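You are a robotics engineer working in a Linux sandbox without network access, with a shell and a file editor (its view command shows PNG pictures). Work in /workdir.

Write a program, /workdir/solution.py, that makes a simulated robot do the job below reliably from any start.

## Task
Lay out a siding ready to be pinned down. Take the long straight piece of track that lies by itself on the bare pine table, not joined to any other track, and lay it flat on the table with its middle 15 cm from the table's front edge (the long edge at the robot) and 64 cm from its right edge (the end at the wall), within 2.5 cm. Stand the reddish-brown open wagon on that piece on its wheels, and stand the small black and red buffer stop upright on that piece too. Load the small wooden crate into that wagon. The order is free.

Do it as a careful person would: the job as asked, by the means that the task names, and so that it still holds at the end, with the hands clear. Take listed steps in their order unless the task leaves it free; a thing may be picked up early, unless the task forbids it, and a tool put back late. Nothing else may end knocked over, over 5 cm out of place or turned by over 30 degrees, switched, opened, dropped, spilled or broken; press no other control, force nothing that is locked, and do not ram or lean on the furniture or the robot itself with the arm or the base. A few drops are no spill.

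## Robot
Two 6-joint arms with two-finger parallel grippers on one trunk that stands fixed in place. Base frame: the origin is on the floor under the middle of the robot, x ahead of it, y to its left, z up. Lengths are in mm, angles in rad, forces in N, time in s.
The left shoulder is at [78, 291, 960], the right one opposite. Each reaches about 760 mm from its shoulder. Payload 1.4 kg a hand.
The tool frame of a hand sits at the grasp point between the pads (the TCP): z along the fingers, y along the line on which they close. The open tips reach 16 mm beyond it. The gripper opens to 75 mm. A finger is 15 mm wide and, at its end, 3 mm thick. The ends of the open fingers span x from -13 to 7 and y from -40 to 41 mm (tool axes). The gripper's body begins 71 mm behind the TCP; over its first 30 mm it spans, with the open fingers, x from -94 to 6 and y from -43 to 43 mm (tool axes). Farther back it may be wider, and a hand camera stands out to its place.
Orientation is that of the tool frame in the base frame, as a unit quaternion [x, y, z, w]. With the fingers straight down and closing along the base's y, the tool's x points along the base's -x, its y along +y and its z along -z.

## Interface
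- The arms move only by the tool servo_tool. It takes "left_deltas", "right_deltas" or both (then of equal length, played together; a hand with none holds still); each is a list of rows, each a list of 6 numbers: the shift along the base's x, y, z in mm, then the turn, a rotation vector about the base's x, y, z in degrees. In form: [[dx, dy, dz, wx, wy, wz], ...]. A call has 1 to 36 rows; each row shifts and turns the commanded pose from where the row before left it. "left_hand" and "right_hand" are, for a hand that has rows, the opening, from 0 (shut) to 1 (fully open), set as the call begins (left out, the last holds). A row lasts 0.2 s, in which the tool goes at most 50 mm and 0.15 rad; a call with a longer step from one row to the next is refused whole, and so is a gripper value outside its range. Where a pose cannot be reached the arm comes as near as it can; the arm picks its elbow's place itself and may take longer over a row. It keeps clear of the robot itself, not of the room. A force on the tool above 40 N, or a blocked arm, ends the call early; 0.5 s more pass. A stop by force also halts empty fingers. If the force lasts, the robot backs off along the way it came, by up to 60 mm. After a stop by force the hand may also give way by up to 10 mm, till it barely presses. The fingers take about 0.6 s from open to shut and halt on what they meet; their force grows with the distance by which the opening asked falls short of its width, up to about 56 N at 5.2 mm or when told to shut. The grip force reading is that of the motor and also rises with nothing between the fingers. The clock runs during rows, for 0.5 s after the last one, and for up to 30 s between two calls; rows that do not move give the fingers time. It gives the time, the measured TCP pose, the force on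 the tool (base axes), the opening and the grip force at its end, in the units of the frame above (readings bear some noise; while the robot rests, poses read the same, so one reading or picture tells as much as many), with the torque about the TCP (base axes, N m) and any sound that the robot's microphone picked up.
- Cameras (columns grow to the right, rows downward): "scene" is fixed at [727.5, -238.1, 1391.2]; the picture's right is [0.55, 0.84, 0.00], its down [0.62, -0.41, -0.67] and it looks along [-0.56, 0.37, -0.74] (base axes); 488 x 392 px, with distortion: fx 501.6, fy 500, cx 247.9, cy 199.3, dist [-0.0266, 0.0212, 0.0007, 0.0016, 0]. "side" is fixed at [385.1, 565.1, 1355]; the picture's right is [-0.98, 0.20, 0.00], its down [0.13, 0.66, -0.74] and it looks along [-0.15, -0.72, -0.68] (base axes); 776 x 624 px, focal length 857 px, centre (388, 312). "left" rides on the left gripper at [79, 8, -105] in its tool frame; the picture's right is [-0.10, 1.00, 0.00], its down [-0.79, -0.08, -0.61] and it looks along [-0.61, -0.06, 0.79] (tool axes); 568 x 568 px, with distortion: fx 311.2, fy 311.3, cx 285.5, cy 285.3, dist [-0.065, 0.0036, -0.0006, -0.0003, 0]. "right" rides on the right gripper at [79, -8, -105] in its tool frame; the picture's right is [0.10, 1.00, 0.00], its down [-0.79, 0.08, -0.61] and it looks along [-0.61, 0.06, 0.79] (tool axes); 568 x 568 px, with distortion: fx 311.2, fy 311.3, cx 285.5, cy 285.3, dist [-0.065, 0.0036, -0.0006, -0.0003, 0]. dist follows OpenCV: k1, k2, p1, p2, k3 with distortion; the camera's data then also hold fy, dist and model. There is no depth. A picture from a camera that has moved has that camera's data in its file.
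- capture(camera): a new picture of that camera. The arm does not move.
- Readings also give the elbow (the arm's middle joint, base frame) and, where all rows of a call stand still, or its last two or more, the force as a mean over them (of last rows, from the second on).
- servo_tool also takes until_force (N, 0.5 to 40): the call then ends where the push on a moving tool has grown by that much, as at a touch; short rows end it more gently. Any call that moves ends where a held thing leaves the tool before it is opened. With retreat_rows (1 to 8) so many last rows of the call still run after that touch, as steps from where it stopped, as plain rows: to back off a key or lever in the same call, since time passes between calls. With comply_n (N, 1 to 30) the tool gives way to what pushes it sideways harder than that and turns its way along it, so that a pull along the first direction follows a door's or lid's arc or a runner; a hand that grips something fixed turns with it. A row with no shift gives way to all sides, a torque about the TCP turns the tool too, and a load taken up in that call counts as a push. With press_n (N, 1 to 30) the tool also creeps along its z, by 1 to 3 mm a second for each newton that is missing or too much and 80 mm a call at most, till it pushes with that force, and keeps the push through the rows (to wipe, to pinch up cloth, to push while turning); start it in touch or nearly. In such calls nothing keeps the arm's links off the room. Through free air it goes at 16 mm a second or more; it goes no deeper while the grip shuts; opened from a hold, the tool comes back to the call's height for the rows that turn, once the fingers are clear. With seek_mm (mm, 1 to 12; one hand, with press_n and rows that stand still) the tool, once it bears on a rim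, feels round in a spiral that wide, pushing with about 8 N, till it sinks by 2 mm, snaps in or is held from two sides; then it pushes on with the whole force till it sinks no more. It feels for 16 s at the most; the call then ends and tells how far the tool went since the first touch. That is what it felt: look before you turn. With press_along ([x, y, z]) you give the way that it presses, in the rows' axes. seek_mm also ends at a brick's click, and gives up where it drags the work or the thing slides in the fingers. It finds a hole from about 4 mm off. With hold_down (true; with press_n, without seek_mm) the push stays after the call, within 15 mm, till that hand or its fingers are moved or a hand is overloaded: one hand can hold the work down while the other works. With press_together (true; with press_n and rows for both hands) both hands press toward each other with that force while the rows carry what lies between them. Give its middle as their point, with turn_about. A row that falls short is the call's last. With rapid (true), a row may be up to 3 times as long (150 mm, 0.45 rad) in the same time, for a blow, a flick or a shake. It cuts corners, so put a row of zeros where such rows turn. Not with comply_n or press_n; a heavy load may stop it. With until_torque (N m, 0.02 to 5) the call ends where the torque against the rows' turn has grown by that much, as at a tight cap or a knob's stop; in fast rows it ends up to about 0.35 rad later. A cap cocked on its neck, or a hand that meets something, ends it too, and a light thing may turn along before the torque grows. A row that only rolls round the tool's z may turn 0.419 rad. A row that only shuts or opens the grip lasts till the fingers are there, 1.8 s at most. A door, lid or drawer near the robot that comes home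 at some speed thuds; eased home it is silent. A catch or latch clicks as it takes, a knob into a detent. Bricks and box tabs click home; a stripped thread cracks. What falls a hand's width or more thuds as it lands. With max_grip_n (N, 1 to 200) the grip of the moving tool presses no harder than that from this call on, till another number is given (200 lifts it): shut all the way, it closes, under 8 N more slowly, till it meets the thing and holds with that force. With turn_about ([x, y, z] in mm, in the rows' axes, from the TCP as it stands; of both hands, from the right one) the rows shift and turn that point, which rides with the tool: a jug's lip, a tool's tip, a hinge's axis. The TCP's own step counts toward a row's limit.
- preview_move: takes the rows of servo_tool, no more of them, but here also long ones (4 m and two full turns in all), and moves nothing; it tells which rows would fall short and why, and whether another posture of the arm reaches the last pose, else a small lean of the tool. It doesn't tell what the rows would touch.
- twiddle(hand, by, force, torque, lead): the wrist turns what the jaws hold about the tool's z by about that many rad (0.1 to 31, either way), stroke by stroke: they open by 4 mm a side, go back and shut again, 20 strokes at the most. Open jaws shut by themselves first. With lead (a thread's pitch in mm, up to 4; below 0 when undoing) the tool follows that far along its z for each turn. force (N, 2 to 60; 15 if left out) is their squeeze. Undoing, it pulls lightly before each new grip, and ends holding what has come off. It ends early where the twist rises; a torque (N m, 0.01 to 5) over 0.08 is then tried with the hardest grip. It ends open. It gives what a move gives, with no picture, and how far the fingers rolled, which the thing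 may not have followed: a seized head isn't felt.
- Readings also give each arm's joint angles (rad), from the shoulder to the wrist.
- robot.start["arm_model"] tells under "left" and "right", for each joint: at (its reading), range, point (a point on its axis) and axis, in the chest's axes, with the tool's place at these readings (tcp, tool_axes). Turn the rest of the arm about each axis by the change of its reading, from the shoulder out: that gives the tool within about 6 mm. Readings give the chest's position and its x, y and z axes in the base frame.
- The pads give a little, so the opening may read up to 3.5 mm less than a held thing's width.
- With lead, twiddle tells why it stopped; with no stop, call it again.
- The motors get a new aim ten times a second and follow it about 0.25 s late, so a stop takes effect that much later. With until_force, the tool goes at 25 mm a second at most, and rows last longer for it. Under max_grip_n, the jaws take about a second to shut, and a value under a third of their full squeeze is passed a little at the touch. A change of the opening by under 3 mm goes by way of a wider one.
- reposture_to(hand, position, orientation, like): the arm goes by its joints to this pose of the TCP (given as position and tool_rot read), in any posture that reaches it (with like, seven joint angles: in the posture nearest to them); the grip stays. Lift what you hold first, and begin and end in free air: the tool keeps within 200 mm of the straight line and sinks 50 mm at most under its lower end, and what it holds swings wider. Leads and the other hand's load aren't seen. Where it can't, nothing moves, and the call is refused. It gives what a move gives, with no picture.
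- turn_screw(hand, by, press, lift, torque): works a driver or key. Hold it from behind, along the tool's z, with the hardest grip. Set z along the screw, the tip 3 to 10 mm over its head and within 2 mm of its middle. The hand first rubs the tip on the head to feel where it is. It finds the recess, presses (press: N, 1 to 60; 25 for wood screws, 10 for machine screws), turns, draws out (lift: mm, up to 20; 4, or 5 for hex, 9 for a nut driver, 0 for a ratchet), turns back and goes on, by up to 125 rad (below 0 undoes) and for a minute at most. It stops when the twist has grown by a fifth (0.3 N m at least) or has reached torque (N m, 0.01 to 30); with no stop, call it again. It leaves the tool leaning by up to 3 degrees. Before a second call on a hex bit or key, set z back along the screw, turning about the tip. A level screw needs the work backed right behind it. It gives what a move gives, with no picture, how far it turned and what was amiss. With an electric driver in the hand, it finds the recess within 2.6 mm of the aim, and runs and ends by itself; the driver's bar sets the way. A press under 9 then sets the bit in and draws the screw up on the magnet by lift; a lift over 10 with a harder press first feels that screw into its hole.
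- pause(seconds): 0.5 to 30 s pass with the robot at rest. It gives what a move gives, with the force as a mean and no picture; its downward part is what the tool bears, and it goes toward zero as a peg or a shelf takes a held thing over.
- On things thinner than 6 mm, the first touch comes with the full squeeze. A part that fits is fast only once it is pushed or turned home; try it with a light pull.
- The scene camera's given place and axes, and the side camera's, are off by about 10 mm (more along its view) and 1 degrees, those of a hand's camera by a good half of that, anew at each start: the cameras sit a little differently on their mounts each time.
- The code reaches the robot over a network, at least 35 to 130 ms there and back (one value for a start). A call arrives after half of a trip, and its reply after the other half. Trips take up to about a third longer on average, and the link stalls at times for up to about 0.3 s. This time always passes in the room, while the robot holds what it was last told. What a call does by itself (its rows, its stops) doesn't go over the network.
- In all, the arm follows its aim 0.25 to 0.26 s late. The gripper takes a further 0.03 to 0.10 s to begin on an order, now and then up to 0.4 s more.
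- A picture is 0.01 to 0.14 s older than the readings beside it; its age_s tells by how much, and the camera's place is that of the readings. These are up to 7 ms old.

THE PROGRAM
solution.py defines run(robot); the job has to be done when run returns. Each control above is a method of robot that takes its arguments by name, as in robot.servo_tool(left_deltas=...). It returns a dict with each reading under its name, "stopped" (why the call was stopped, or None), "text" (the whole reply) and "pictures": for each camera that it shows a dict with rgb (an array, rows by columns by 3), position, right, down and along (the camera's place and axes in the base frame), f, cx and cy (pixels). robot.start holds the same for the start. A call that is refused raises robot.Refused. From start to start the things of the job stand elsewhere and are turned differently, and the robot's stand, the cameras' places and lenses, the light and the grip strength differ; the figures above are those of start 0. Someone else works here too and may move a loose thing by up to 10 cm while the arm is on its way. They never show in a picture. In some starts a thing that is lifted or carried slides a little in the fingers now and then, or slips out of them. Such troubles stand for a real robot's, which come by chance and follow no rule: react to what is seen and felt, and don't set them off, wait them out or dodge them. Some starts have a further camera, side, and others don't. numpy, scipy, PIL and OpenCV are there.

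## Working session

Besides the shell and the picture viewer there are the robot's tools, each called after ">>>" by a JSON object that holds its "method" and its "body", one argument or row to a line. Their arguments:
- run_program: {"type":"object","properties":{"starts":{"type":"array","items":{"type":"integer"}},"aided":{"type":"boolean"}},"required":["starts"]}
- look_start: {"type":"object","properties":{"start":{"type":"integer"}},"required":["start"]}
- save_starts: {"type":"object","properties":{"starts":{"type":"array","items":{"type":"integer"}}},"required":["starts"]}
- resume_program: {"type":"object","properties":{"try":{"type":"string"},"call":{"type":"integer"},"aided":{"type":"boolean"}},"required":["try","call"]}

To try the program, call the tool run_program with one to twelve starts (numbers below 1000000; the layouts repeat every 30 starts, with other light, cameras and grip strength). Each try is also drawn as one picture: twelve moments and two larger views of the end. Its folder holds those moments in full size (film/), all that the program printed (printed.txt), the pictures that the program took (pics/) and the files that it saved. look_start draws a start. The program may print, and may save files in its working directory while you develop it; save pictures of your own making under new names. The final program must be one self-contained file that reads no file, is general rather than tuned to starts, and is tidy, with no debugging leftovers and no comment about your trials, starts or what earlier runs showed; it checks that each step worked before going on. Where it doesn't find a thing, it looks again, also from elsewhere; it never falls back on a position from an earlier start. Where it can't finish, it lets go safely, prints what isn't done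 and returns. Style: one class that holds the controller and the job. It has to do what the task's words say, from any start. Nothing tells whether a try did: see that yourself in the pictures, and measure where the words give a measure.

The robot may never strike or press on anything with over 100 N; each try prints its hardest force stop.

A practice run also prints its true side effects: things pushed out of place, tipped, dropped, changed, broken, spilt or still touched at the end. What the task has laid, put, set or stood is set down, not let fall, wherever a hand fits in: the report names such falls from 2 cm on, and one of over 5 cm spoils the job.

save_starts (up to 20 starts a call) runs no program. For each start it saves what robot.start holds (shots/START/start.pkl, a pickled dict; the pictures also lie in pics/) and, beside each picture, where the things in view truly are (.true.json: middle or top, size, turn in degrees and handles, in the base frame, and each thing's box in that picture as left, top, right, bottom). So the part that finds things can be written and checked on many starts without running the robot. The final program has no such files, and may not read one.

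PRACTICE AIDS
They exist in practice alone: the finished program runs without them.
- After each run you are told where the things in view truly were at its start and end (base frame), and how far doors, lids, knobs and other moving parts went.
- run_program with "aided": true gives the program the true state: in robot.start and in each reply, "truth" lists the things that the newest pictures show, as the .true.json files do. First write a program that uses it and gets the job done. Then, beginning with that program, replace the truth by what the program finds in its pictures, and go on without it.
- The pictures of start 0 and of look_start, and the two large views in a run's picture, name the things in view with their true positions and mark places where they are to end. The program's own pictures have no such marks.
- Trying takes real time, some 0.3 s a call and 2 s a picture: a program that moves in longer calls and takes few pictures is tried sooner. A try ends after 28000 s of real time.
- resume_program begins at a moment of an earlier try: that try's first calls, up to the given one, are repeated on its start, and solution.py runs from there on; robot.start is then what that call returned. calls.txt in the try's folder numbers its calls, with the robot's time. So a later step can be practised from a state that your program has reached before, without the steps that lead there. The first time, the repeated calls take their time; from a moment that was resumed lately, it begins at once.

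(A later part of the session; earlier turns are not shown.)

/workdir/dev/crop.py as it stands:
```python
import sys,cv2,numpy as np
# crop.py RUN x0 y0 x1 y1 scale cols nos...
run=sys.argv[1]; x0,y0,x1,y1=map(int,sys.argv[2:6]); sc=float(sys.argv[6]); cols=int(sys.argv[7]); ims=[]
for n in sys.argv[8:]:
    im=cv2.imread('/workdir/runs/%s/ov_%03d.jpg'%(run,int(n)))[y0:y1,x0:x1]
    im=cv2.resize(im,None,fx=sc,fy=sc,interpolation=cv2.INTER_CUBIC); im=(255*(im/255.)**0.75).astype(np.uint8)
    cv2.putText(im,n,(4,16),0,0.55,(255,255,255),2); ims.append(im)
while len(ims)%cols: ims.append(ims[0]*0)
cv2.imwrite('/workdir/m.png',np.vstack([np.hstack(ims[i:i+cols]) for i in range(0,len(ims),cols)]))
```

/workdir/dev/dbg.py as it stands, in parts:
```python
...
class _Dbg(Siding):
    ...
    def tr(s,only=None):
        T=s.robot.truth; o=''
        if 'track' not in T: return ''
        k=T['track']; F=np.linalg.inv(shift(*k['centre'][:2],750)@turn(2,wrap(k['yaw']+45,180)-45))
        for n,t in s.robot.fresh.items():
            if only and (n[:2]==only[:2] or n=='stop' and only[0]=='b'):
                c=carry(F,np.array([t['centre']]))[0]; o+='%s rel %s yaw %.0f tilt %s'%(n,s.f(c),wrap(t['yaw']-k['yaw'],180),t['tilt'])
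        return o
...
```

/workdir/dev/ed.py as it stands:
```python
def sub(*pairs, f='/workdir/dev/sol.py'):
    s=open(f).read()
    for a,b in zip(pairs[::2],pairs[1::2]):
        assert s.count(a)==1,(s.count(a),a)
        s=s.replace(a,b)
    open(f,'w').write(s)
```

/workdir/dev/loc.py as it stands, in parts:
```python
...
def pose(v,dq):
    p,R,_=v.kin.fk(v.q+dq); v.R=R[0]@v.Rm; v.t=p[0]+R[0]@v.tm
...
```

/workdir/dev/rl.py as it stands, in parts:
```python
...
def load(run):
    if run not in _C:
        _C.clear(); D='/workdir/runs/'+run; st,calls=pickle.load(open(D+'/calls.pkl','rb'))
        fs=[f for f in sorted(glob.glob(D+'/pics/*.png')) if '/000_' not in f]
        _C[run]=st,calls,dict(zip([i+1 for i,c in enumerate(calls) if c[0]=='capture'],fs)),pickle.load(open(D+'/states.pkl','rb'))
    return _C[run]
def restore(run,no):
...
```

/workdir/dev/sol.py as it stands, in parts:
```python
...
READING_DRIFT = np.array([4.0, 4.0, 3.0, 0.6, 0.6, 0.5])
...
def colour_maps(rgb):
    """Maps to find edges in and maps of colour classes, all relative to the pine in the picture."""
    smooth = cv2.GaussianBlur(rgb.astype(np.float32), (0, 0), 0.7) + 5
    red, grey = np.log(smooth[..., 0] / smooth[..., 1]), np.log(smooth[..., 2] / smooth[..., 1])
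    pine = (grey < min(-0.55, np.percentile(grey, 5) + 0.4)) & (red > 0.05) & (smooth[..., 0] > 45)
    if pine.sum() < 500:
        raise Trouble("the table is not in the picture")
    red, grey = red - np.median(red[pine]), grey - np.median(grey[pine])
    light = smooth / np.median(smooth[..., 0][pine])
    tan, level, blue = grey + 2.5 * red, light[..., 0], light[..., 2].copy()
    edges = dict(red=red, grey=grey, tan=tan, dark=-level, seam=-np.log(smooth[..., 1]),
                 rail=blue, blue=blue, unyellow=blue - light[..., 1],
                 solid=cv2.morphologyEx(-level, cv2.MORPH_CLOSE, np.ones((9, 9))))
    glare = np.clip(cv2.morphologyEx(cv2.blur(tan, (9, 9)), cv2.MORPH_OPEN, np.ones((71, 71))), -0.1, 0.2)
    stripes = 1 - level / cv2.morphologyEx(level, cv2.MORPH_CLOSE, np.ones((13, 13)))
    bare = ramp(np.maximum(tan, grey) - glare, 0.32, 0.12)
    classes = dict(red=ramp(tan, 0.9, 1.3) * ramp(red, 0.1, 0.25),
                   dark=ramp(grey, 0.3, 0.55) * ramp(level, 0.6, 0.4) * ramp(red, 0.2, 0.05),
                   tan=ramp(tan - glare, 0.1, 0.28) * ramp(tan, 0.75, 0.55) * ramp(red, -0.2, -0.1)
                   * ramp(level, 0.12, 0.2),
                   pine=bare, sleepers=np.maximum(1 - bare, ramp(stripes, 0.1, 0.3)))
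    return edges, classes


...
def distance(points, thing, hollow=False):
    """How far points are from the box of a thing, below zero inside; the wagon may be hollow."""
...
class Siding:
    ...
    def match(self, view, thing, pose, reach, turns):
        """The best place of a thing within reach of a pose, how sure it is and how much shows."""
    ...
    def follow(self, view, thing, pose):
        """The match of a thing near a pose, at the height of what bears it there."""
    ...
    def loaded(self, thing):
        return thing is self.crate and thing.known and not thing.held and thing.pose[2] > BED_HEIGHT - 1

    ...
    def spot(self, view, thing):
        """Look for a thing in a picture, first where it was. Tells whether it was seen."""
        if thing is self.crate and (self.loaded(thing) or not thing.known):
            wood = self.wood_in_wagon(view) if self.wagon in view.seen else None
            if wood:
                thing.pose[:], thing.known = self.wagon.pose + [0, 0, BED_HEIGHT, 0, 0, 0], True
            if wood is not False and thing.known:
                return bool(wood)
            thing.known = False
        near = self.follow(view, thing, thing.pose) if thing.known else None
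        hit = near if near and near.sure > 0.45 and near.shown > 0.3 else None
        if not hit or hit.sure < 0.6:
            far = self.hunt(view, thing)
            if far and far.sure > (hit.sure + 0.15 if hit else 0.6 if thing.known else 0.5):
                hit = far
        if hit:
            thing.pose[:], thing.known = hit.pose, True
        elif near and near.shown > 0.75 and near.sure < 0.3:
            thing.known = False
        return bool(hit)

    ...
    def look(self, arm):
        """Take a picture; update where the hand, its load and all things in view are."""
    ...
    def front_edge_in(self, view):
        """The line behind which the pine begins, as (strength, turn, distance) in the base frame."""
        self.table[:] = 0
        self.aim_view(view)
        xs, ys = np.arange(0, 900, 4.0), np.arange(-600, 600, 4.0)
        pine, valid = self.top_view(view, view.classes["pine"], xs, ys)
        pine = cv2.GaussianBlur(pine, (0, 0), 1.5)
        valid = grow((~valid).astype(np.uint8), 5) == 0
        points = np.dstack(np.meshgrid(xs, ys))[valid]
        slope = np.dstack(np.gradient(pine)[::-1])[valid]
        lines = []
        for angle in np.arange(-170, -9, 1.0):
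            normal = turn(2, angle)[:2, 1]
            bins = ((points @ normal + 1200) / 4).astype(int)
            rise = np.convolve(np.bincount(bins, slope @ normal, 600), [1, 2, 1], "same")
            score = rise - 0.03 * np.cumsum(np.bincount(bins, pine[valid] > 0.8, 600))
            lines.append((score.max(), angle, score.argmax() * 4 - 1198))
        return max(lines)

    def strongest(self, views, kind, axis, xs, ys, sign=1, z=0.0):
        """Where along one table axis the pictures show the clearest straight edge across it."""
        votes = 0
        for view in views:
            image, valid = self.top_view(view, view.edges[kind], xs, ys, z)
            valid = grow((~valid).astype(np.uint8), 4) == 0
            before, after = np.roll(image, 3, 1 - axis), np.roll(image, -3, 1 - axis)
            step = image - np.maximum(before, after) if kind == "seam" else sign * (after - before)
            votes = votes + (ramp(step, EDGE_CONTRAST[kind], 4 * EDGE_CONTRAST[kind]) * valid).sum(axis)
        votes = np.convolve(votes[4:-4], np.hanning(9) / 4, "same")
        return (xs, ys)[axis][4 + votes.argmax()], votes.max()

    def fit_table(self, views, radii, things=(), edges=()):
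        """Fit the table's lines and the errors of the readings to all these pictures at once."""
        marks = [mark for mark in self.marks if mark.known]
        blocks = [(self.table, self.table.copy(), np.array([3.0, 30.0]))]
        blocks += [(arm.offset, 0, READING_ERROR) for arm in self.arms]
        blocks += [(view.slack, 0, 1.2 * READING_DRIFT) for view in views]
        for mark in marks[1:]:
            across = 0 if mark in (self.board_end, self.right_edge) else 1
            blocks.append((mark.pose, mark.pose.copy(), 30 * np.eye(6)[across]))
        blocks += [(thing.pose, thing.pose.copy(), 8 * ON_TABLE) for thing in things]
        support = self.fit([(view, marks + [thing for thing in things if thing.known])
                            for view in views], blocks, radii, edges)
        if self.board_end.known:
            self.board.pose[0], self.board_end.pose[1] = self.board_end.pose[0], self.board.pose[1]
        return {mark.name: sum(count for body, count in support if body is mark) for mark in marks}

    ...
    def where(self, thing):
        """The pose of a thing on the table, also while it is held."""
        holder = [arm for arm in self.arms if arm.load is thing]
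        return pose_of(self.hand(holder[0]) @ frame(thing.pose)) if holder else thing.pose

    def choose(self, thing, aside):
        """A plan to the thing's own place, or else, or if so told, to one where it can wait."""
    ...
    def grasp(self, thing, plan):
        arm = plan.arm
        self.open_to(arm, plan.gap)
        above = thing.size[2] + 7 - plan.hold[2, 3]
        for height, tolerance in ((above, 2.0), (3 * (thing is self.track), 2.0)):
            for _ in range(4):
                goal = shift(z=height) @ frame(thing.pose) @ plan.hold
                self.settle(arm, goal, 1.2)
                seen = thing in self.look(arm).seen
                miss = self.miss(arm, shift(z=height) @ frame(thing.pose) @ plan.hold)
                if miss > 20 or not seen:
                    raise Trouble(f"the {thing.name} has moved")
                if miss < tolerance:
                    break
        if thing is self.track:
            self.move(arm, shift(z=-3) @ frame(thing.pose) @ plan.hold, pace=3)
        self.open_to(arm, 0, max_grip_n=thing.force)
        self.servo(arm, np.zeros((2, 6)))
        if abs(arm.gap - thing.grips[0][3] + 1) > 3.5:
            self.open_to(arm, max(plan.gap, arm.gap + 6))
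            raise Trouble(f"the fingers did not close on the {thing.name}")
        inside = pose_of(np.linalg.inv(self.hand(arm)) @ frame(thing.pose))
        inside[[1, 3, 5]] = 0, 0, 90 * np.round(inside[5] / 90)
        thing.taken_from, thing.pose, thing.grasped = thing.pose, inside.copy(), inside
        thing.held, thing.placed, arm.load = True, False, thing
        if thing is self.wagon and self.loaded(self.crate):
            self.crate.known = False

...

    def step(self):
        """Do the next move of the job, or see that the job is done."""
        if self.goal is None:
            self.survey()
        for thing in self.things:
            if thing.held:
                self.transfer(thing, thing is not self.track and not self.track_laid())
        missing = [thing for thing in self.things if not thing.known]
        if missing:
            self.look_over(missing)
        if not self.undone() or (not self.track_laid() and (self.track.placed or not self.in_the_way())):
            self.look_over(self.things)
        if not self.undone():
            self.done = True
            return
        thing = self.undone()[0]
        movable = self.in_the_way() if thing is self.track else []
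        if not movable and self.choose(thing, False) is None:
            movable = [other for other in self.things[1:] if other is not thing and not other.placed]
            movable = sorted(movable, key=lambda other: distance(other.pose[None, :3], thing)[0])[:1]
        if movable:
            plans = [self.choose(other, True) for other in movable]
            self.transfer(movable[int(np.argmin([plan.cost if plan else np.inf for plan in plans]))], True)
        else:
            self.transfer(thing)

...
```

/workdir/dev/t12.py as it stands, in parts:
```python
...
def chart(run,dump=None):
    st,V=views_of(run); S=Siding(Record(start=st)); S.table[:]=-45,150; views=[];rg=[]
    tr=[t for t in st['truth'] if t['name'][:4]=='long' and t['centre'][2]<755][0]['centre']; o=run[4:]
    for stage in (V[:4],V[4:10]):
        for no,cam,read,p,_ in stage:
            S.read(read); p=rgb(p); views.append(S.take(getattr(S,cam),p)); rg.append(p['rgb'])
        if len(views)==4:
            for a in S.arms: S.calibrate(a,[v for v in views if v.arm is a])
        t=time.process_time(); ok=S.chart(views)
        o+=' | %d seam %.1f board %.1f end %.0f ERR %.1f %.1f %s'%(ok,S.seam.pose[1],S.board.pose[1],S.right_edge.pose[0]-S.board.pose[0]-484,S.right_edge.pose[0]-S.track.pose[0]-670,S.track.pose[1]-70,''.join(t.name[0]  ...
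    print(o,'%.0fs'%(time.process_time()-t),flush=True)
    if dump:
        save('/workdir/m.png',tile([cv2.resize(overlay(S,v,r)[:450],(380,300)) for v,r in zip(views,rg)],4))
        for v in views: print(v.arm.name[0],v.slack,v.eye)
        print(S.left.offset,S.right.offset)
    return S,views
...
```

View /workdir/m.png

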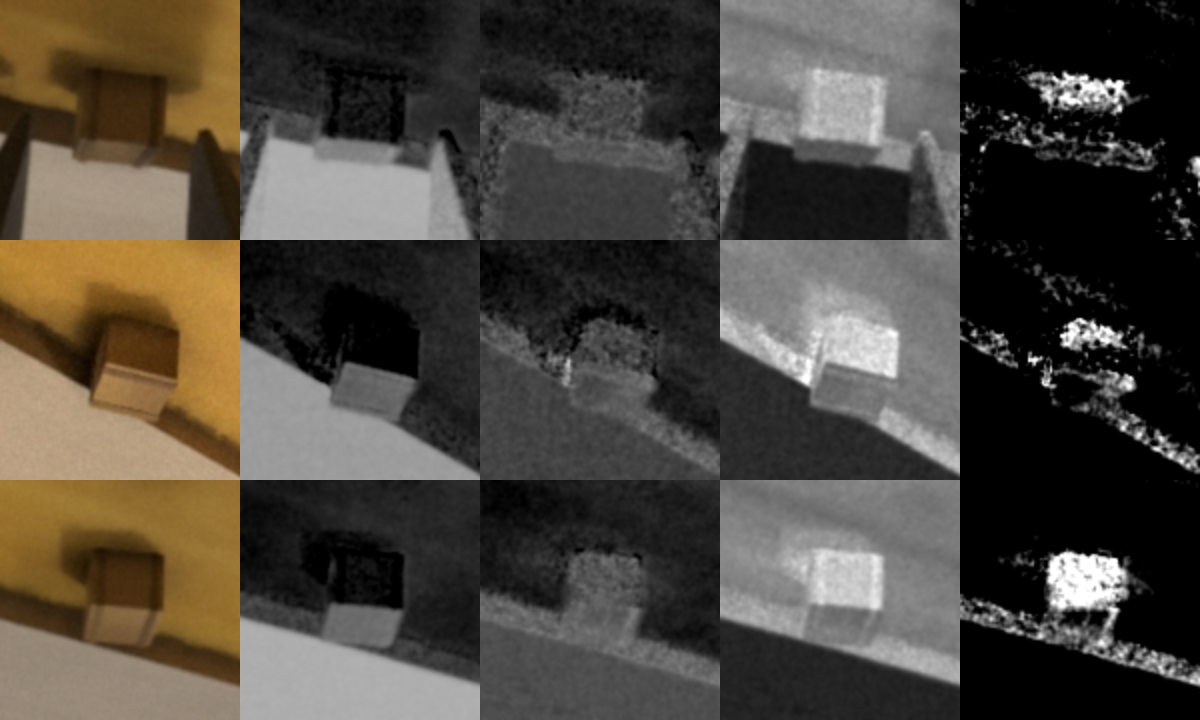

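View /workdir/m2.png

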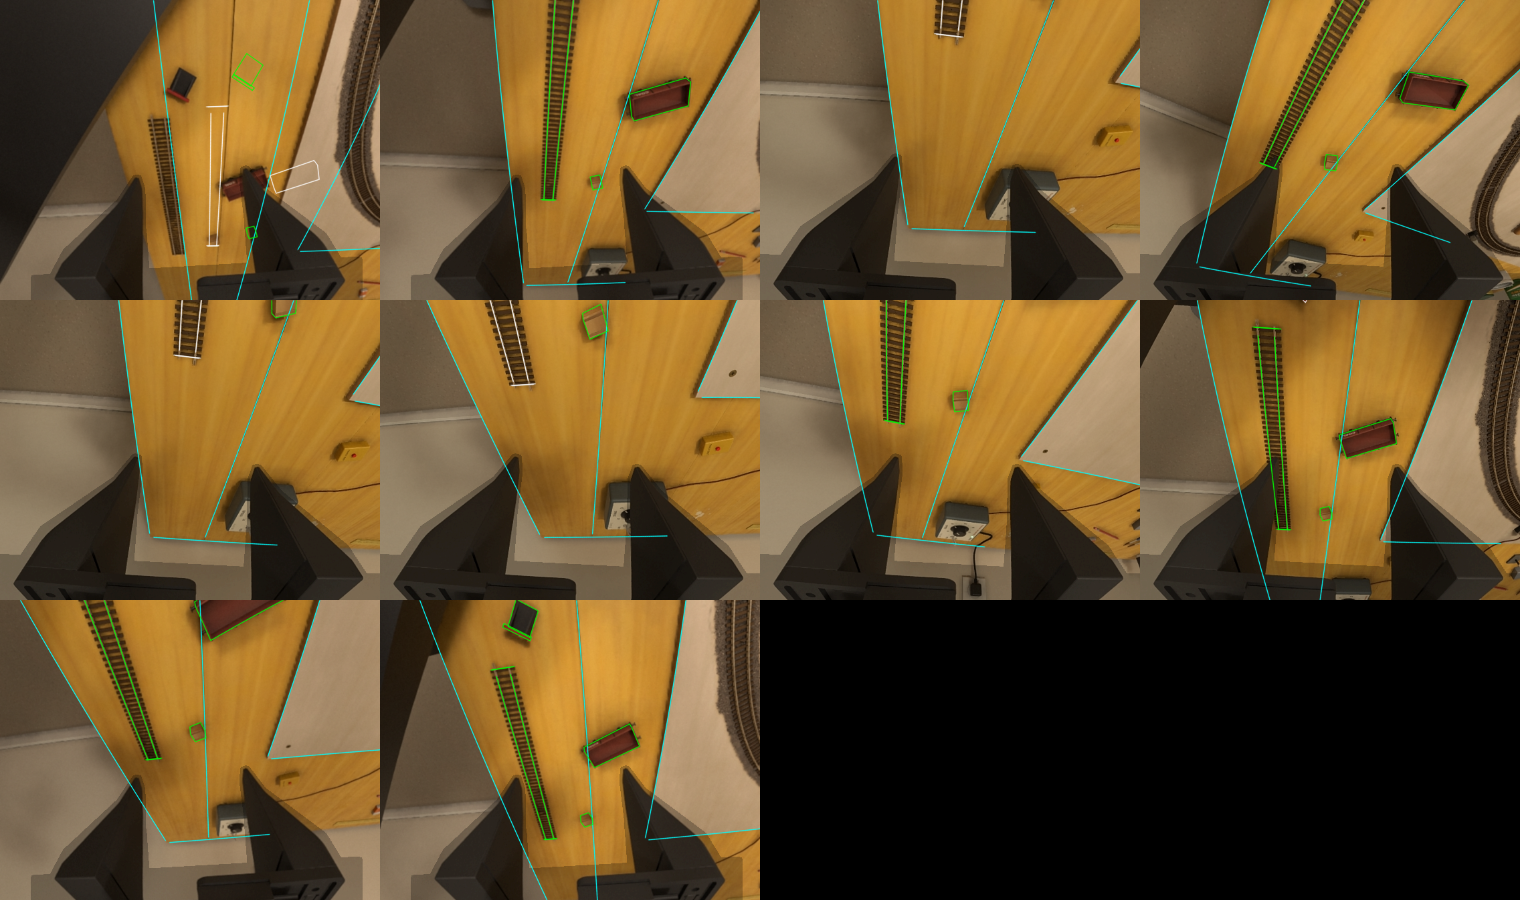

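```bash
cd /workdir/dev && cat > p.py <<'EOF'
from ed import sub
sub('''    glare = np.clip(cv2.morphologyEx(cv2.blur(tan, (9, 9)), cv2.MORPH_OPEN, np.ones((71, 71))), -0.1, 0.2)
''','''    glare = cv2.blur(np.where(grey < 0.45, tan, 0), (9, 9))
    glare = np.clip(cv2.morphologyEx(glare, cv2.MORPH_OPEN, np.ones((71, 71))), -0.1, 0.2)
''',
"near.sure > 0.45 and near.shown > 0.3 else","near.sure > 0.45 and near.shown > 0.22 else",
"        pine = cv2.GaussianBlur(pine, (0, 0), 1.5)\n","        pine = cv2.GaussianBlur(cv2.morphologyEx(pine, cv2.MORPH_CLOSE, np.ones((13, 13))), (0, 0), 1.5)\n",
'''        if self.board_end.known:
            self.board.pose[0]''','''        for view in views:
            if np.abs(view.slack / READING_DRIFT).max() > 4.5:
                view.slack[:] = 0
        if self.board_end.known:
            self.board.pose[0]''',
'''            movable = [other for other in self.things[1:] if other is not thing and not other.placed]
            movable = sorted(movable, key=lambda other: distance(other.pose[None, :3], thing)[0])[:1]
''','''            movable = [other for other in self.things[1:] if other is not thing and self.hinders(other, thing)]
''',
'''    def step(self):''','''    def hinders(self, other, thing):
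        """Whether a thing could be taken if another one were not there."""
        other.known = False
        plan = self.choose(thing, False)
        other.known = True
        return plan is not None and not self.loaded(other)

    def step(self):''')
sub("""    print(o,'%.0fs'%(time.process_time()-t),flush=True)""","""    print(o,'yaw %.1f'%S.table[0],'slack %.1f'%max(np.abs(v.slack/READING_DRIFT).max() for v in views),flush=True)""",f='t12.py')
EOF
python3 p.py && OMP_NUM_THREADS=1 python3 t12.py '01[67]' && python3 - <<'EOF'
from rl import *
for run,nos in (('017_start15',(127,131,136,140,155,167,178)),('017_start16',(153,162,171,180))):
    for no in nos:
        S,arm=restore(run,no); v=S.look(arm); h=S.follow(v,S.crate,S.crate.pose)
        print(run,no,S.crate in v.seen,S.crate.pose[[0,1,5]],'sure %.2f shown %.2f'%(h.sure,h.shown))
EOF
```

```text
start10 | 1 seam 164.0 board 274.8 end -53 ERR 1.5 -0.8 twbc | 1 seam 163.9 board 274.7 end 3 ERR 2.5 -0.9 twbc yaw -44.6 slack 1.7
start0 | 1 seam 164.2 board 275.0 end 11 ERR 11.5 -0.7 twbc | 1 seam 164.2 board 275.1 end 8 ERR 7.6 -0.7 twbc yaw -44.5 slack 4.1
start12 | 1 seam 163.8 board 274.5 end 0 ERR -0.7 -0.8 twbc | 1 seam 164.0 board 274.7 end 3 ERR 2.4 -0.8 twbc yaw -45.0 slack 1.1
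start11 | 1 seam 163.8 board 274.6 end 2 ERR 1.3 -0.9 twbc | 1 seam 163.9 board 274.8 end 4 ERR 3.2 -0.9 twbc yaw -45.4 slack 2.3
start3 | 1 seam 164.0 board 274.8 end 1 ERR 0.8 -0.8 twbc | 1 seam 164.0 board 274.8 end 3 ERR 2.7 -0.8 twbc yaw -45.2 slack 0.7
start6 | 1 seam 164.1 board 274.9 end -0 ERR -1.2 -0.7 twbc | 1 seam 164.0 board 274.9 end 4 ERR 3.2 -0.8 twbc yaw -45.0 slack 1.5
start7 | 1 seam 163.7 board 274.2 end 3 ERR 2.0 -1.0 twbc | 1 seam 163.8 board 274.4 end 3 ERR 2.3 -0.9 twbc yaw -45.1 slack 0.6
start9 | 1 seam 163.8 board 274.5 end 4 ERR 2.9 -0.9 twbc | 1 seam 163.6 board 274.3 end 3 ERR 1.8 -1.0 twbc yaw -45.2 slack 0.9
start13 | 1 seam 163.9 board 274.8 end 3 ERR 1.8 -0.9 twbc | 1 seam 164.1 board 275.2 end 4 ERR 3.8 -0.8 twbc yaw -45.3 slack 1.8
start0 | 1 seam 164.2 board 275.0 end 11 ERR 11.2 -0.7 twbc | 1 seam 164.2 board 275.1 end 7 ERR 7.4 -0.7 twbc yaw -44.5 slack 4.1
start15 | 1 seam 163.6 board 274.4 end 2 ERR 2.2 -1.1 twbc | 1 seam 163.9 board 274.8 end 4 ERR 4.4 -1.0 twbc yaw -45.2 slack 1.3
start14 | 1 seam 163.5 board 273.8 end 2 ERR -0.6 -1.0 twbc | 1 seam 163.5 board 274.2 end 2 ERR 1.3 -1.1 twbc yaw -45.6 slack 2.2
start16 | 1 seam 163.8 board 274.7 end 1 ERR 1.4 -0.9 twc | 1 seam 163.8 board 274.5 end 4 ERR 3.2 -0.9 twc yaw -44.9 slack 2.7
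start17 | 1 seam 164.2 board 275.2 end 3 ERR 2.3 -0.8 twbc | 1 seam 164.1 board 275.1 end 4 ERR 3.6 -0.8 twbc yaw -44.9 slack 2.1
start18 | 1 seam 163.8 board 274.6 end 3 ERR 3.5 -0.9 twbc | 1 seam 163.8 board 274.5 end 5 ERR 4.2 -0.9 twbc yaw -44.9 slack 2.7
start19 | 1 seam 163.7 board 274.5 end 0 ERR -0.2 -1.0 twbc | 1 seam 163.8 board 274.5 end 3 ERR 2.4 -1.0 twbc yaw -45.0 slack 1.0
start20 | 1 seam 163.7 board 273.9 end 2 ERR -0.6 -0.8 twbc | 1 seam 163.8 board 274.6 end 2 ERR 1.7 -0.9 twbc yaw -44.8 slack 1.6
start21 | 1 seam 164.1 board 274.8 end 3 ERR 1.4 -0.7 twbc | 1 seam 164.1 board 274.9 end 4 ERR 3.2 -0.8 twbc yaw -45.3 slack 1.4
017_start15 127 True [440.04 252.    33.16] sure 0.79 shown 0.62
017_start15 131 True [441.3  252.81  25.  ] sure 0.66 shown 0.44
017_start15 136 True [439.91 252.57  29.63] sure 0.67 shown 0.41
017_start15 140 True [441.01 253.5   28.84] sure 0.52 shown 0.31
017_start15 155 True [442.24 253.1   25.03] sure 0.58 shown 0.35
017_start15 167 True [440.31 252.02  29.95] sure 0.57 shown 0.36
017_start15 178 True [441.14 253.13  28.16] sure 0.54 shown 0.32
017_start16 153 True [351.05 260.7   46.8 ] sure 0.53 shown 0.54
017_start16 162 True [351.63 262.34  21.26] sure 0.52 shown 0.48
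017_start16 171 True [352.05 262.48  20.43] sure 0.57 shown 0.49
017_start16 180 True [352.66 262.38  18.61] sure 0.68 shown 0.47
```

```bash
cd /workdir/dev && cat > p.py <<'EOF'
from ed import sub
sub("if np.abs(view.slack / READING_DRIFT).max() > 4.5:","if np.abs(view.slack / READING_DRIFT).max() > 6:",
"        hit = near if near and near.sure > 0.45 and near.shown > 0.22 else None","""        enough = 0.35 if thing is self.crate else 0.45
        hit = near if near and near.sure > enough and near.shown > 0.22 else None""",
"                if miss > 20 or not seen:","                if miss > 20 or not thing.known or (height == above and not seen):")
EOF
python3 p.py; OMP_NUM_THREADS=1 python3 t12.py 017_start0 1 | tail -12; cd ../runs; for r in 017_start13 017_start14; do grep -v settle $r/log.txt | cut -c1-220 | grep -B5 -A7 'TROUBLE'; echo; done
```

```text
start0 | 1 seam 164.2 board 275.0 end 11 ERR 11.2 -0.7 twbc | 1 seam 164.2 board 275.1 end 8 ERR 7.6 -0.7 twbc yaw -44.9 slack 4.8
l [-0.7  1.9  3.   0.2 -0.1 -0. ] [ 32.8 133.2 285.7]
l [ 1.7  1.7 -1.   0.3 -0.4  0.1] [146.9  67.4 271.6]
r [-3.3  3.7  3.3  2.5  2.  -0.1] [385.9  44.5 251.2]
r [ 0.5 -3.4  4.1  0.8 -0.3  0.1] [240.2  40.1 268.2]
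r [-5.4  4.8  0.4  0.7  1.   0.3] [293.6  79.9 249.4]
r [-2.2 -0.6 -2.7 -0.7  0.7 -0.1] [255.9 137.9 225. ]
r [ 1.4 -4.9 -3.3 -1.8 -0.2 -0.1] [177.5 102.3 225.4]
r [ 8.7 -8.4 -7.3 -1.9 -2.9  0.1] [ 53.1 100.9 256.6]
l [-0.3  3.  -3.6 -0.5  0.8  0.1] [109.9 130.4 246.9]
l [-0.4  2.1  1.9  0.1 -0.2  0. ] [ 30.1 118.  284.7]
[ 0.3 13.6  0.3  2.4  1.3  3.8] [ -0.3 -13.7  -6.8  -6.1   4.9   4.8]
 99   172s grasp track right cost 0.8 hold 0.0 0.0 0.0 0.0 0.0 0.0 gap 50.0 to None 305.6 150.0 0.0 0.0 0.0 0.0
103   178s   look r tip 353.7 148.5 9.6  tr(353.7 150.0 -0.0) cr(349.7 196.5 72.6) f47b71b37t265c43 T 
106   180s   look r tip 354.6 150.9 4.1  tr(353.7 150.2 0.0) cr(350.1 196.5 72.7) f37b70b38t265c42 T 
109   184s   held gap 29.4 -0.1 0.0 -2.2 0.0 0.1 0.0
112   187s   look r tip 355.2 151.4 20.8  cr(349.8 196.4 73.1) HELD(0.5 -0.3 -14.4 -0.1 -1.1 0.3) at(355.7 151.2 4.2 0.5 -1.5 0.3) f56b82b41c41 T track rel 0.0 0.0 2.0 yaw 0 tilt 0
113   188s TROUBLE the load has slipped out of the fingers
115   191s look_over ['track']
117   194s   look r tip 179.7 131.4 156.4  tr(389.0 151.5 0.4) wa(219.0 220.8 180.3) bu(128.0 219.6 0.1) cr(351.7 197.4 67.3) f97p65b107b28t128w67b41c16 T 
117   194s look_over ['track', 'wagon', 'buffer stop', 'crate']
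119   196s   look r tip 176.6 129.1 158.7  tr(389.0 151.5 0.4) wa(218.9 220.7 180.3) bu(127.9 219.6 0.1) cr(351.4 195.4 61.7) f94p68b108b27t127w69b43c14 T 
119   196s TRANSFER track 
121   199s   look r tip 384.4 154.7 64.5  tr(389.0 151.9 0.3) cr(350.9 196.8 74.3) f88b111b45t249c35 T 
121   199s grasp track right cost 0.9 hold 0.0 0.0 0.0 0.0 0.0 0.0 gap 50.0 to None 305.6 150.0 0.0 0.0 0.0 0.0

 83   154s grasp wagon left cost 1.2 hold 0.0 0.0 12.8 0.0 -8.0 0.0 gap 53.0 to track 0.0 0.0 5.2 0.0 0.0 0.0
 86   158s   look l tip 239.4 221.4 34.3  tr(297.7 150.8 -0.7) wa(241.3 221.2 -0.1) cr(329.2 219.1 17.3) f30b96b27t231w115c24 T 
 88   160s   look l tip 241.7 221.5 14.6  tr(297.7 151.0 -0.8) wa(241.3 221.4 -0.0) cr(332.3 220.7 17.5) f27b104b26t213w115c16 T 
 90   164s   held gap 32.3 -2.6 0.0 -14.3 0.0 8.3 0.0
 92   166s   look l tip 240.7 220.9 28.4  tr(297.7 150.7 -0.6) HELD(-0.7 0.2 1.0 -0.2 0.4 -0.1) at(239.2 221.1 14.8 -0.3 1.0 -0.1) f42b110b42t232 T wagon rel -60.1 70.0 30.0 yaw 0 tilt 1
 93   168s TROUBLE the load has slipped out of the fingers
 95   172s look_over ['wagon']
 97   174s   look l tip 161.7 126.5 164.0  tr(297.8 148.4 -0.1) wa(307.0 152.0 -3.8) bu(109.3 211.4 97.6) f135p45b104b33t120w47b64 T 
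 97   174s TRANSFER wagon 
100   187s   look r tip 305.0 152.7 59.4  tr(297.8 148.3 -0.1) wa(301.4 153.0 -3.5) cr(318.8 218.6 30.1) f77b107t138w90c27 T 
100   187s grasp wagon right cost 0.0 hold 0.0 0.0 12.0 0.0 0.0 180.0 gap 53.0 to track 0.0 0.0 5.2 0.0 0.0 0.0
103   191s   look r tip 302.7 152.7 41.4  tr(297.8 148.3 -0.1) wa(300.7 153.0 -3.2) cr(317.9 218.1 22.2) f73b119t136w84c23 T 
105   193s   look r tip 300.0 153.7 15.5  tr(297.8 148.1 -0.1) wa(300.0 152.3 -3.5) cr(317.7 217.9 25.9) f57b89t123w94c33 T 
```

```bash
cd /workdir/dev && cat > p.py <<'EOF'
from ed import sub
sub("if np.abs(view.slack / READING_DRIFT).max() > 6:","if np.linalg.norm(view.slack[:3]) > 27:")
sub("""        k=T['track']; F=""","""        k=T['track']
        if not only or only=='track': o='trk(%.0f %.0f) '%((k['centre'][0]-k['centre'][1])*.7071,(k['centre'][0]+k['centre'][1])*.7071) if 'track' in s.robot.fresh else ''
        F=""",f='dbg.py')
EOF
python3 p.py; cd ../runs; grep -v settle 017_start13/log.txt | cut -c1-200 | awk '$1>=66 && $1<=150'; python3 - <<'EOF'
import pickle
st,calls=pickle.load(open('017_start13/calls.pkl','rb')); last=None
for i,(n,kw,rep) in enumerate(calls):
    for t in rep.get('truth') or []:
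        c=t['centre']
        if t['name'][:4]=='long' and c[1]<300 and c!=last: print(i+1,'(%.0f %.0f %.0f)'%((c[0]-c[1])*.7071,(c[0]+c[1])*.7071-140,c[2]),end=' '); last=c
EOF
```

```text
 68   137s   look r tip 275.6 69.5 55.9  tr(271.9 63.2 -0.2) wa(218.3 221.5 180.2) cr(349.5 196.1 67.7) f90p106b48b28t247w52c18 T 
 68   137s grasp track right cost 1.1 hold 0.0 0.0 0.0 0.0 0.0 0.0 gap 50.0 to None 305.6 150.0 0.0 0.0 0.0 -0.0
 73   142s   look r tip 271.5 63.4 12.1  tr(271.9 60.5 -0.2) cr(350.4 196.1 73.4) f102p107b23b17t224c28 T 
 75   144s   look r tip 271.4 59.9 10.5  tr(271.9 60.6 -0.2) cr(350.1 195.9 70.7) f103p102b22b17t224c28 T 
 79   147s   look r tip 271.9 60.9 3.1  tr(271.9 60.6 -0.2) cr(349.6 196.3 70.4) f104p97b22b17t225c30 T 
 82   152s   held gap 29.4 0.5 0.0 -2.4 0.0 -0.1 0.0
 85   154s   look r tip 271.3 57.5 17.8  cr(349.9 196.1 75.6) HELD(0.0 -0.0 -0.2 0.0 0.5 0.4) at(271.8 57.4 15.2 -0.3 0.5 0.3) f108p116b24b16c27 T track rel -0.0 0.0 17.0 yaw 0 tilt 0
 87   157s   look r tip 305.2 154.1 22.3  wa(220.9 222.3 180.0) HELD(0.0 -0.0 -0.2 0.0 0.5 0.4) at(305.8 154.0 19.7 -0.2 -0.1 0.2) f57b95b17w117 T track rel 0.0 0.0 22.0 yaw 0 tilt 1
 89   159s   look r tip 304.9 150.8 10.1  wa(219.8 222.5 180.0) HELD(0.0 -0.0 -0.2 0.0 0.5 0.4) at(305.4 150.8 7.5 0.1 -0.1 -0.2) f46b79b17w104 T track rel 0.0 0.0 10.0 yaw 0 tilt 1
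 90   161s   release at 306.0 150.8 0.1 0.2 0.2 -0.1 F [-0.9, 0.0, 2.5]
 93   165s look_over ['track']
 95   168s   look r tip 178.2 132.9 158.3  tr(329.9 149.8 0.0) wa(218.8 220.8 180.5) bu(127.8 219.6 0.2) cr(351.0 196.2 64.1) f96p52b107b27t108w63b43c12 T 
 95   168s DONE track placed False rel -0.0 0.0 0.0 0.0 0.0 -0.0 goal 305.6 150.0 T track rel 0.0 0.0 2.0 yaw 0 tilt 0
 95   168s look_over ['track', 'wagon', 'buffer stop', 'crate']
 97   169s   look r tip 175.8 130.2 160.1  tr(353.7 149.6 0.0) wa(218.8 220.7 180.3) bu(127.7 219.6 -0.1) cr(351.3 196.7 70.8) f96p58b108b27t114w67b50c15 T 
 97   169s TRANSFER track 
 99   172s   look r tip 350.4 149.1 62.6  tr(353.7 150.2 0.0) wa(220.3 221.5 180.2) cr(351.1 196.9 72.4) f98b110b41t249w53c34 T 
 99   172s grasp track right cost 0.8 hold 0.0 0.0 0.0 0.0 0.0 0.0 gap 50.0 to None 305.6 150.0 0.0 0.0 0.0 0.0
103   178s   look r tip 353.7 148.5 9.6  tr(353.7 150.0 -0.0) cr(349.7 196.5 72.6) f47b71b37t265c43 T 
106   180s   look r tip 354.6 150.9 4.1  tr(353.7 150.2 0.0) cr(350.1 196.5 72.7) f37b70b38t265c42 T 
109   184s   held gap 29.4 -0.1 0.0 -2.2 0.0 0.1 0.0
112   187s   look r tip 355.2 151.4 20.8  cr(349.8 196.4 73.1) HELD(0.5 -0.3 -14.4 -0.1 -1.1 0.3) at(355.7 151.2 4.2 0.5 -1.5 0.3) f56b82b41c41 T track rel 0.0 0.0 2.0 yaw 0 tilt 0
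113   188s TROUBLE the load has slipped out of the fingers
115   191s look_over ['track']
117   194s   look r tip 179.7 131.4 156.4  tr(389.0 151.5 0.4) wa(219.0 220.8 180.3) bu(128.0 219.6 0.1) cr(351.7 197.4 67.3) f97p65b107b28t128w67b41c16 T 
117   194s look_over ['track', 'wagon', 'buffer stop', 'crate']
119   196s   look r tip 176.6 129.1 158.7  tr(389.0 151.5 0.4) wa(218.9 220.7 180.3) bu(127.9 219.6 0.1) cr(351.4 195.4 61.7) f94p68b108b27t127w69b43c14 T 
119   196s TRANSFER track 
121   199s   look r tip 384.4 154.7 64.5  tr(389.0 151.9 0.3) cr(350.9 196.8 74.3) f88b111b45t249c35 T 
121   199s grasp track right cost 0.9 hold 0.0 0.0 0.0 0.0 0.0 0.0 gap 50.0 to None 305.6 150.0 0.0 0.0 0.0 0.0
125   205s   look r tip 387.9 151.5 11.3  tr(389.0 152.3 0.2) cr(350.4 196.9 74.0) f46b64b32t263c53 T 
129   208s   look r tip 388.5 150.9 2.9  tr(389.0 152.4 0.1) cr(350.2 197.0 74.1) f38b57b30t264c54 T 
132   213s   held gap 29.4 0.0 0.0 -2.0 0.0 -0.4 0.0
136   217s   look r tip 388.2 149.3 22.0  cr(350.8 197.0 74.8) HELD(0.0 -0.0 -0.6 0.0 0.2 0.3) at(388.2 149.3 19.4 -0.0 0.3 0.2) f63b69b33c46 T track rel 0.0 0.0 21.0 yaw 0 tilt 1
138   219s   look r tip 307.4 146.9 15.9  wa(218.6 221.6 180.6) cr(350.1 196.2 73.9) HELD(0.0 -0.0 -0.7 0.0 0.2 0.3) at(307.4 146.8 13.3 -0.5 -0.4 -0.2) f61b80b16w93c16 T track rel 0.0 0.0 15.0 yaw 0 
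141   221s   look r tip 305.8 151.9 9.0  wa(217.1 221.9 180.4) HELD(0.0 -0.0 -0.6 0.0 0.4 0.3) at(305.9 151.9 6.4 0.7 -0.2 -0.0) f41b80b2w100 T track rel -0.0 0.0 8.0 yaw 0 tilt 1
142   223s   release at 305.7 150.8 0.4 0.5 0.1 -0.0 F [-2.0, -0.8, 1.5]
145   228s look_over ['track']
147   230s   look r tip 178.3 132.6 158.2  tr(305.7 150.6 0.1) wa(216.8 220.6 180.3) bu(125.6 219.5 -0.2) cr(349.4 197.2 62.3) f96p44b107b27t173w65b47c17 T 
147   230s DONE track placed True rel -0.0 0.0 0.0 0.0 0.0 -0.0 goal 305.6 150.0 T track rel -0.0 0.0 2.0 yaw 0 tilt 0
147   230s TRANSFER wagon 
150   243s   look l tip 217.8 223.9 56.1  tr(305.7 151.4 0.3) wa(217.1 221.7 180.0) cr(349.9 196.4 74.5) f32p13b109t164w105c23 T 
150   243s grasp wagon left cost 0.8 hold 0.0 0.0 12.0 0.0 0.0 180.0 gap 53.0 to track -50.0 0.0 5.2 0.0 0.0 180.0
1 (269 70 752) Traceback (most recent call last):
  File "<stdin>", line 5, in <module>
KeyError: 'centre'
```

```bash
cd /workdir/runs; cat > ../dev/trk.py <<'EOF'
import pickle,sys
st,calls=pickle.load(open(sys.argv[1]+'/calls.pkl','rb')); last=None
for i,(n,kw,rep) in enumerate(calls):
    for t in rep.get('truth') or []:
        c=t.get('centre')
        if t['name'][:4]=='long' and c[1]<300 and c!=last: print(i+1,'(%.0f %.0f %.0f)'%((c[0]-c[1])*.7071,(c[0]+c[1])*.7071-140,c[2]),end=' '); last=c
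EOF
python3 ../dev/trk.py 017_start13; cd ../dev; python3 crop.py 017_start13 0 0 568 460 0.72 3 68 95 97 99 117 147
```

```text
1 (269 70 752) 67 (318 65 752) 68 (337 63 752) 69 (353 62 752) 81 (354 61 752) 83 (354 62 763) 84 (353 59 767) 86 (385 154 772) 88 (385 150 760) 90 (385 151 753) 91 (385 151 752) 108 (386 150 752) 110 (384 146 758) 111 (385 152 754) 112 (385 152 752) 131 (386 150 752) 133 (386 151 756) 134 (387 155 772) 135 (385 148 771) 137 (307 147 765) 139 (306 152 763) 140 (306 152 758) 142 (305 151 753) 143 (305 151 752) 
```

View /workdir/m.png

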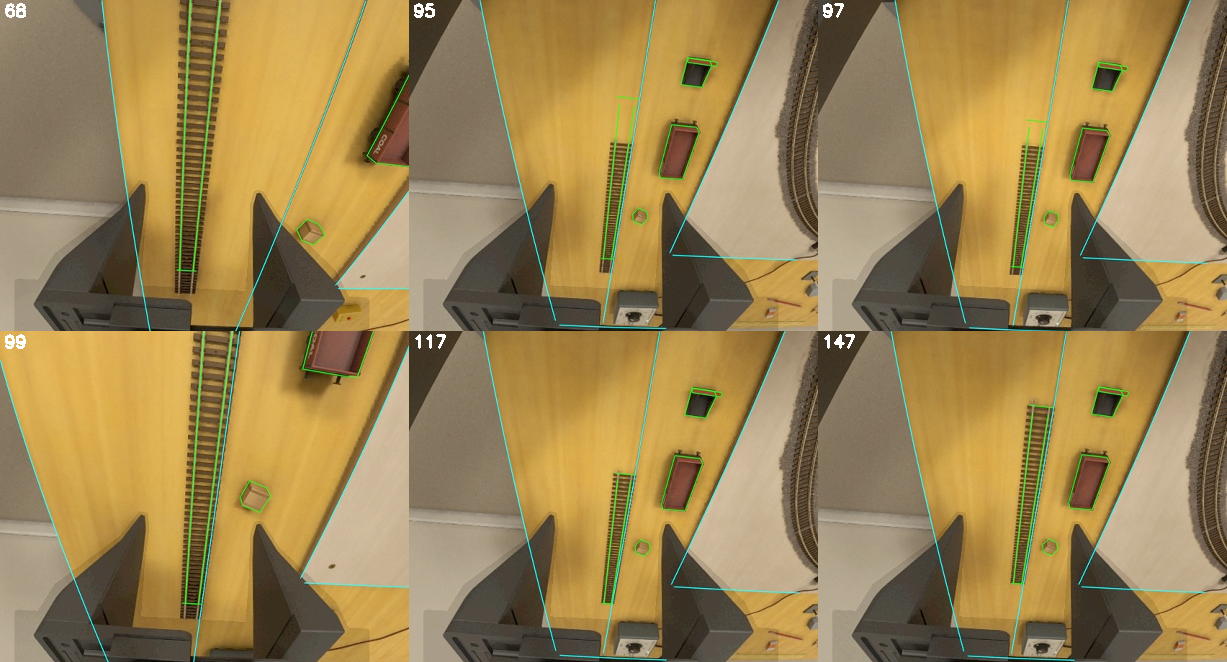

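```bash
cd /workdir/dev && cat > t13.py <<'EOF'
from rl import *
from multiprocessing import Pool
def one(run):
    st,calls,fs,ST=load(run); out=[]; x0=None
    for no in sorted(ST):
        if no not in fs: continue
        S,arm=restore(run,no)
        if S.track.held or not S.track.known: continue
        old=S.track.pose.copy()
        try: v=S.look(arm)
        except Trouble: continue
        if S.track not in v.seen: continue
        tr=[t['centre'] for t in S.truth or [] if t['name'][:4]=='long' and t['centre'][1]<300]
        if not tr: continue
        tx=(tr[0][0]-tr[0][1])*.7071
        p=S.track.pose.copy(); p[0]=old[0]
        a=S.match(v,S.track,p,2,[0]); b=S.match(v,S.track,p,110,[0])
        out.append((no,v.eye[2],b.pose[0]-old[0],tx-old[0],b.sure,a.sure,b.shown,a.shown))
    bad=[o for o in out if abs(o[2])>22 or abs(o[3])>25]
    print(run,len(out),''.join('\n   %d eye %.0f est %.0f true %.0f sure %.2f/%.2f shown %.2f/%.2f'%o for o in bad),flush=True)
if __name__=='__main__':
    Pool(2).map(one,[r.split('/')[-1] for r in sorted(glob.glob('/workdir/runs/%s*'%sys.argv[1])) if r[-11:] not in ('017_start20',) and r[-10:]!='016_start0'],1)
EOF
time OMP_NUM_THREADS=1 python3 t13.py '01[67]' 2>&1 | tail -90
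```

```text
   36 eye 144 est -6 true 28 sure 0.90/0.89 shown 0.78/0.76
   38 eye 148 est -31 true 28 sure 0.88/0.86 shown 0.56/0.55
   42 eye 133 est -8 true 28 sure 0.89/0.89 shown 0.41/0.41
   47 eye 180 est -12 true 28 sure 0.88/0.81 shown 0.46/0.42
   74 eye 90 est 14 true 28 sure 0.58/0.50 shown 0.37/0.34
   82 eye 109 est 12 true 28 sure 0.77/0.70 shown 0.39/0.36
   85 eye 119 est 2 true 28 sure 0.83/0.83 shown 0.35/0.35
   91 eye 90 est 2 true 28 sure 0.83/0.84 shown 0.42/0.42
   94 eye 90 est 0 true 28 sure 0.85/0.85 shown 0.46/0.46
   96 eye 89 est 0 true 28 sure 0.83/0.83 shown 0.49/0.49
   98 eye 81 est 0 true 28 sure 0.82/0.82 shown 0.47/0.47
   102 eye 96 est 2 true 28 sure 0.84/0.84 shown 0.51/0.50
   113 eye 281 est -2 true 28 sure 0.86/0.85 shown 0.61/0.60
   115 eye 184 est 0 true 28 sure 0.93/0.93 shown 0.80/0.80
   118 eye 140 est 0 true 28 sure 0.92/0.92 shown 0.60/0.60
   120 eye 130 est 0 true 28 sure 0.90/0.90 shown 0.55/0.55
   136 eye 281 est 4 true 36 sure 0.87/0.86 shown 1.00/1.00
   139 eye 116 est 33 true 36 sure 0.83/0.84 shown 0.73/0.65
   143 eye 92 est 45 true 36 sure 0.79/0.86 shown 0.57/0.52
   146 eye 74 est -19 true 36 sure 0.85/0.77 shown 0.46/0.46
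   151 eye 90 est 82 true 36 sure 0.90/0.87 shown 0.62/0.60
   163 eye 107 est 23 true 36 sure 0.62/0.55 shown 0.82/0.75
   165 eye 177 est -6 true 36 sure 0.80/0.79 shown 0.39/0.37
   179 eye 144 est 4 true 36 sure 0.82/0.81 shown 0.27/0.28
   181 eye 138 est 2 true 36 sure 0.84/0.83 shown 0.25/0.27
   186 eye 181 est 2 true 36 sure 0.78/0.77 shown 0.58/0.59
   189 eye 127 est 12 true 36 sure 0.62/0.58 shown 0.62/0.58
   195 eye 87 est 4 true 36 sure 0.64/0.62 shown 0.44/0.43
   200 eye 87 est 2 true 36 sure 0.71/0.70 shown 0.42/0.41
   205 eye 79 est 4 true 36 sure 0.72/0.72 shown 0.42/0.40
   210 eye 128 est 33 true 36 sure 0.59/0.57 shown 0.40/0.38
   212 eye 130 est 33 true 36 sure 0.61/0.60 shown 0.47/0.48
   214 eye 119 est 18 true 36 sure 0.62/0.59 shown 0.38/0.36
   217 eye 119 est 20 true 36 sure 0.62/0.61 shown 0.38/0.35
   222 eye 124 est 20 true 36 sure 0.58/0.52 shown 0.76/0.70
   224 eye 282 est 8 true 36 sure 0.79/0.76 shown 1.00/1.00
016_start9 74 
   62 eye 275 est -73 true -80 sure 0.89/0.66 shown 0.87/1.00
   122 eye 148 est -28 true -6 sure 0.83/0.82 shown 0.42/0.40
   125 eye 133 est -27 true -6 sure 0.89/0.89 shown 0.36/0.35
   168 eye 182 est 28 true 15 sure 0.75/0.70 shown 0.81/0.73
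   175 eye 139 est -26 true -6 sure 0.64/0.62 shown 0.71/0.70
   186 eye 135 est -82 true -6 sure 0.86/0.81 shown 0.47/0.46
   204 eye 153 est 26 true -6 sure 0.85/0.80 shown 0.32/0.33
   266 eye 76 est 52 true -6 sure 0.58/0.58 shown 0.57/0.48
   282 eye 120 est 37 true -6 sure 0.62/0.57 shown 0.42/0.41
   284 eye 114 est 23 true -6 sure 0.63/0.59 shown 0.41/0.39
017_start0 46 
017_start14 42 
   34 eye 119 est 106 true 4 sure 0.85/0.89 shown 0.49/0.48
   147 eye 149 est 28 true 6 sure 0.65/0.63 shown 0.63/0.60
   154 eye 95 est 33 true 6 sure 0.55/0.56 shown 0.70/0.63
017_start13 49 
   48 eye 142 est -39 true -2 sure 0.89/0.90 shown 0.49/0.48
   50 eye 125 est -49 true -2 sure 0.89/0.90 shown 0.42/0.41
   54 eye 141 est -31 true -2 sure 0.90/0.93 shown 0.45/0.44
   68 eye 179 est 39 true 65 sure 0.90/0.85 shown 0.92/0.80
   73 eye 136 est 78 true 81 sure 0.85/0.80 shown 0.65/0.69
   75 eye 135 est 80 true 81 sure 0.87/0.80 shown 0.64/0.69
   79 eye 128 est 78 true 81 sure 0.84/0.81 shown 0.61/0.64
   95 eye 273 est 81 true 79 sure 0.84/0.65 shown 1.00/1.00
   97 eye 276 est 57 true 55 sure 0.83/0.70 shown 1.00/1.00
   99 eye 188 est 36 true 32 sure 0.93/0.89 shown 0.94/0.84
   103 eye 134 est 0 true 32 sure 0.91/0.91 shown 0.67/0.67
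   106 eye 128 est 0 true 32 sure 0.92/0.92 shown 0.65/0.65
   125 eye 136 est 39 true -4 sure 0.90/0.88 shown 0.69/0.69
   129 eye 127 est -43 true -4 sure 0.90/0.89 shown 0.65/0.64
017_start16 37 
   42 eye 126 est 49 true -2 sure 0.84/0.81 shown 0.33/0.33
   196 eye 115 est -25 true -4 sure 0.70/0.67 shown 0.35/0.36
017_start15 27 
   39 eye 138 est 33 true -0 sure 0.89/0.88 shown 0.49/0.50
   53 eye 181 est 61 true 69 sure 0.87/0.80 shown 0.90/0.80
   59 eye 129 est -29 true 11 sure 0.88/0.87 shown 0.67/0.67
   61 eye 122 est -23 true 11 sure 0.88/0.87 shown 0.64/0.64
017_start17 43 
   117 eye 131 est 41 true 1 sure 0.82/0.80 shown 0.25/0.26
   119 eye 134 est 41 true 1 sure 0.80/0.79 shown 0.27/0.27
   157 eye 101 est 37 true 1 sure 0.68/0.66 shown 0.44/0.44
017_start18 48 
   29 eye 150 est 43 true 4 sure 0.85/0.85 shown 0.52/0.52
   41 eye 129 est 43 true 4 sure 0.69/0.66 shown 0.55/0.55
017_start19 38 
   94 eye 121 est 31 true -3 sure 0.85/0.82 shown 0.43/0.43
   101 eye 170 est -24 true -3 sure 0.83/0.87 shown 0.33/0.30
   155 eye 71 est 29 true -4 sure 0.81/0.84 shown 0.56/0.49
017_start21 36 
   136 eye 77 est 23 true 1 sure 0.69/0.67 shown 0.47/0.42
   149 eye 113 est 74 true 1 sure 0.69/0.63 shown 0.45/0.44
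   152 eye 105 est -45 true 1 sure 0.64/0.61 shown 0.41/0.40
real	2m26.267s
user	4m38.682s
sys	0m0.505s
```

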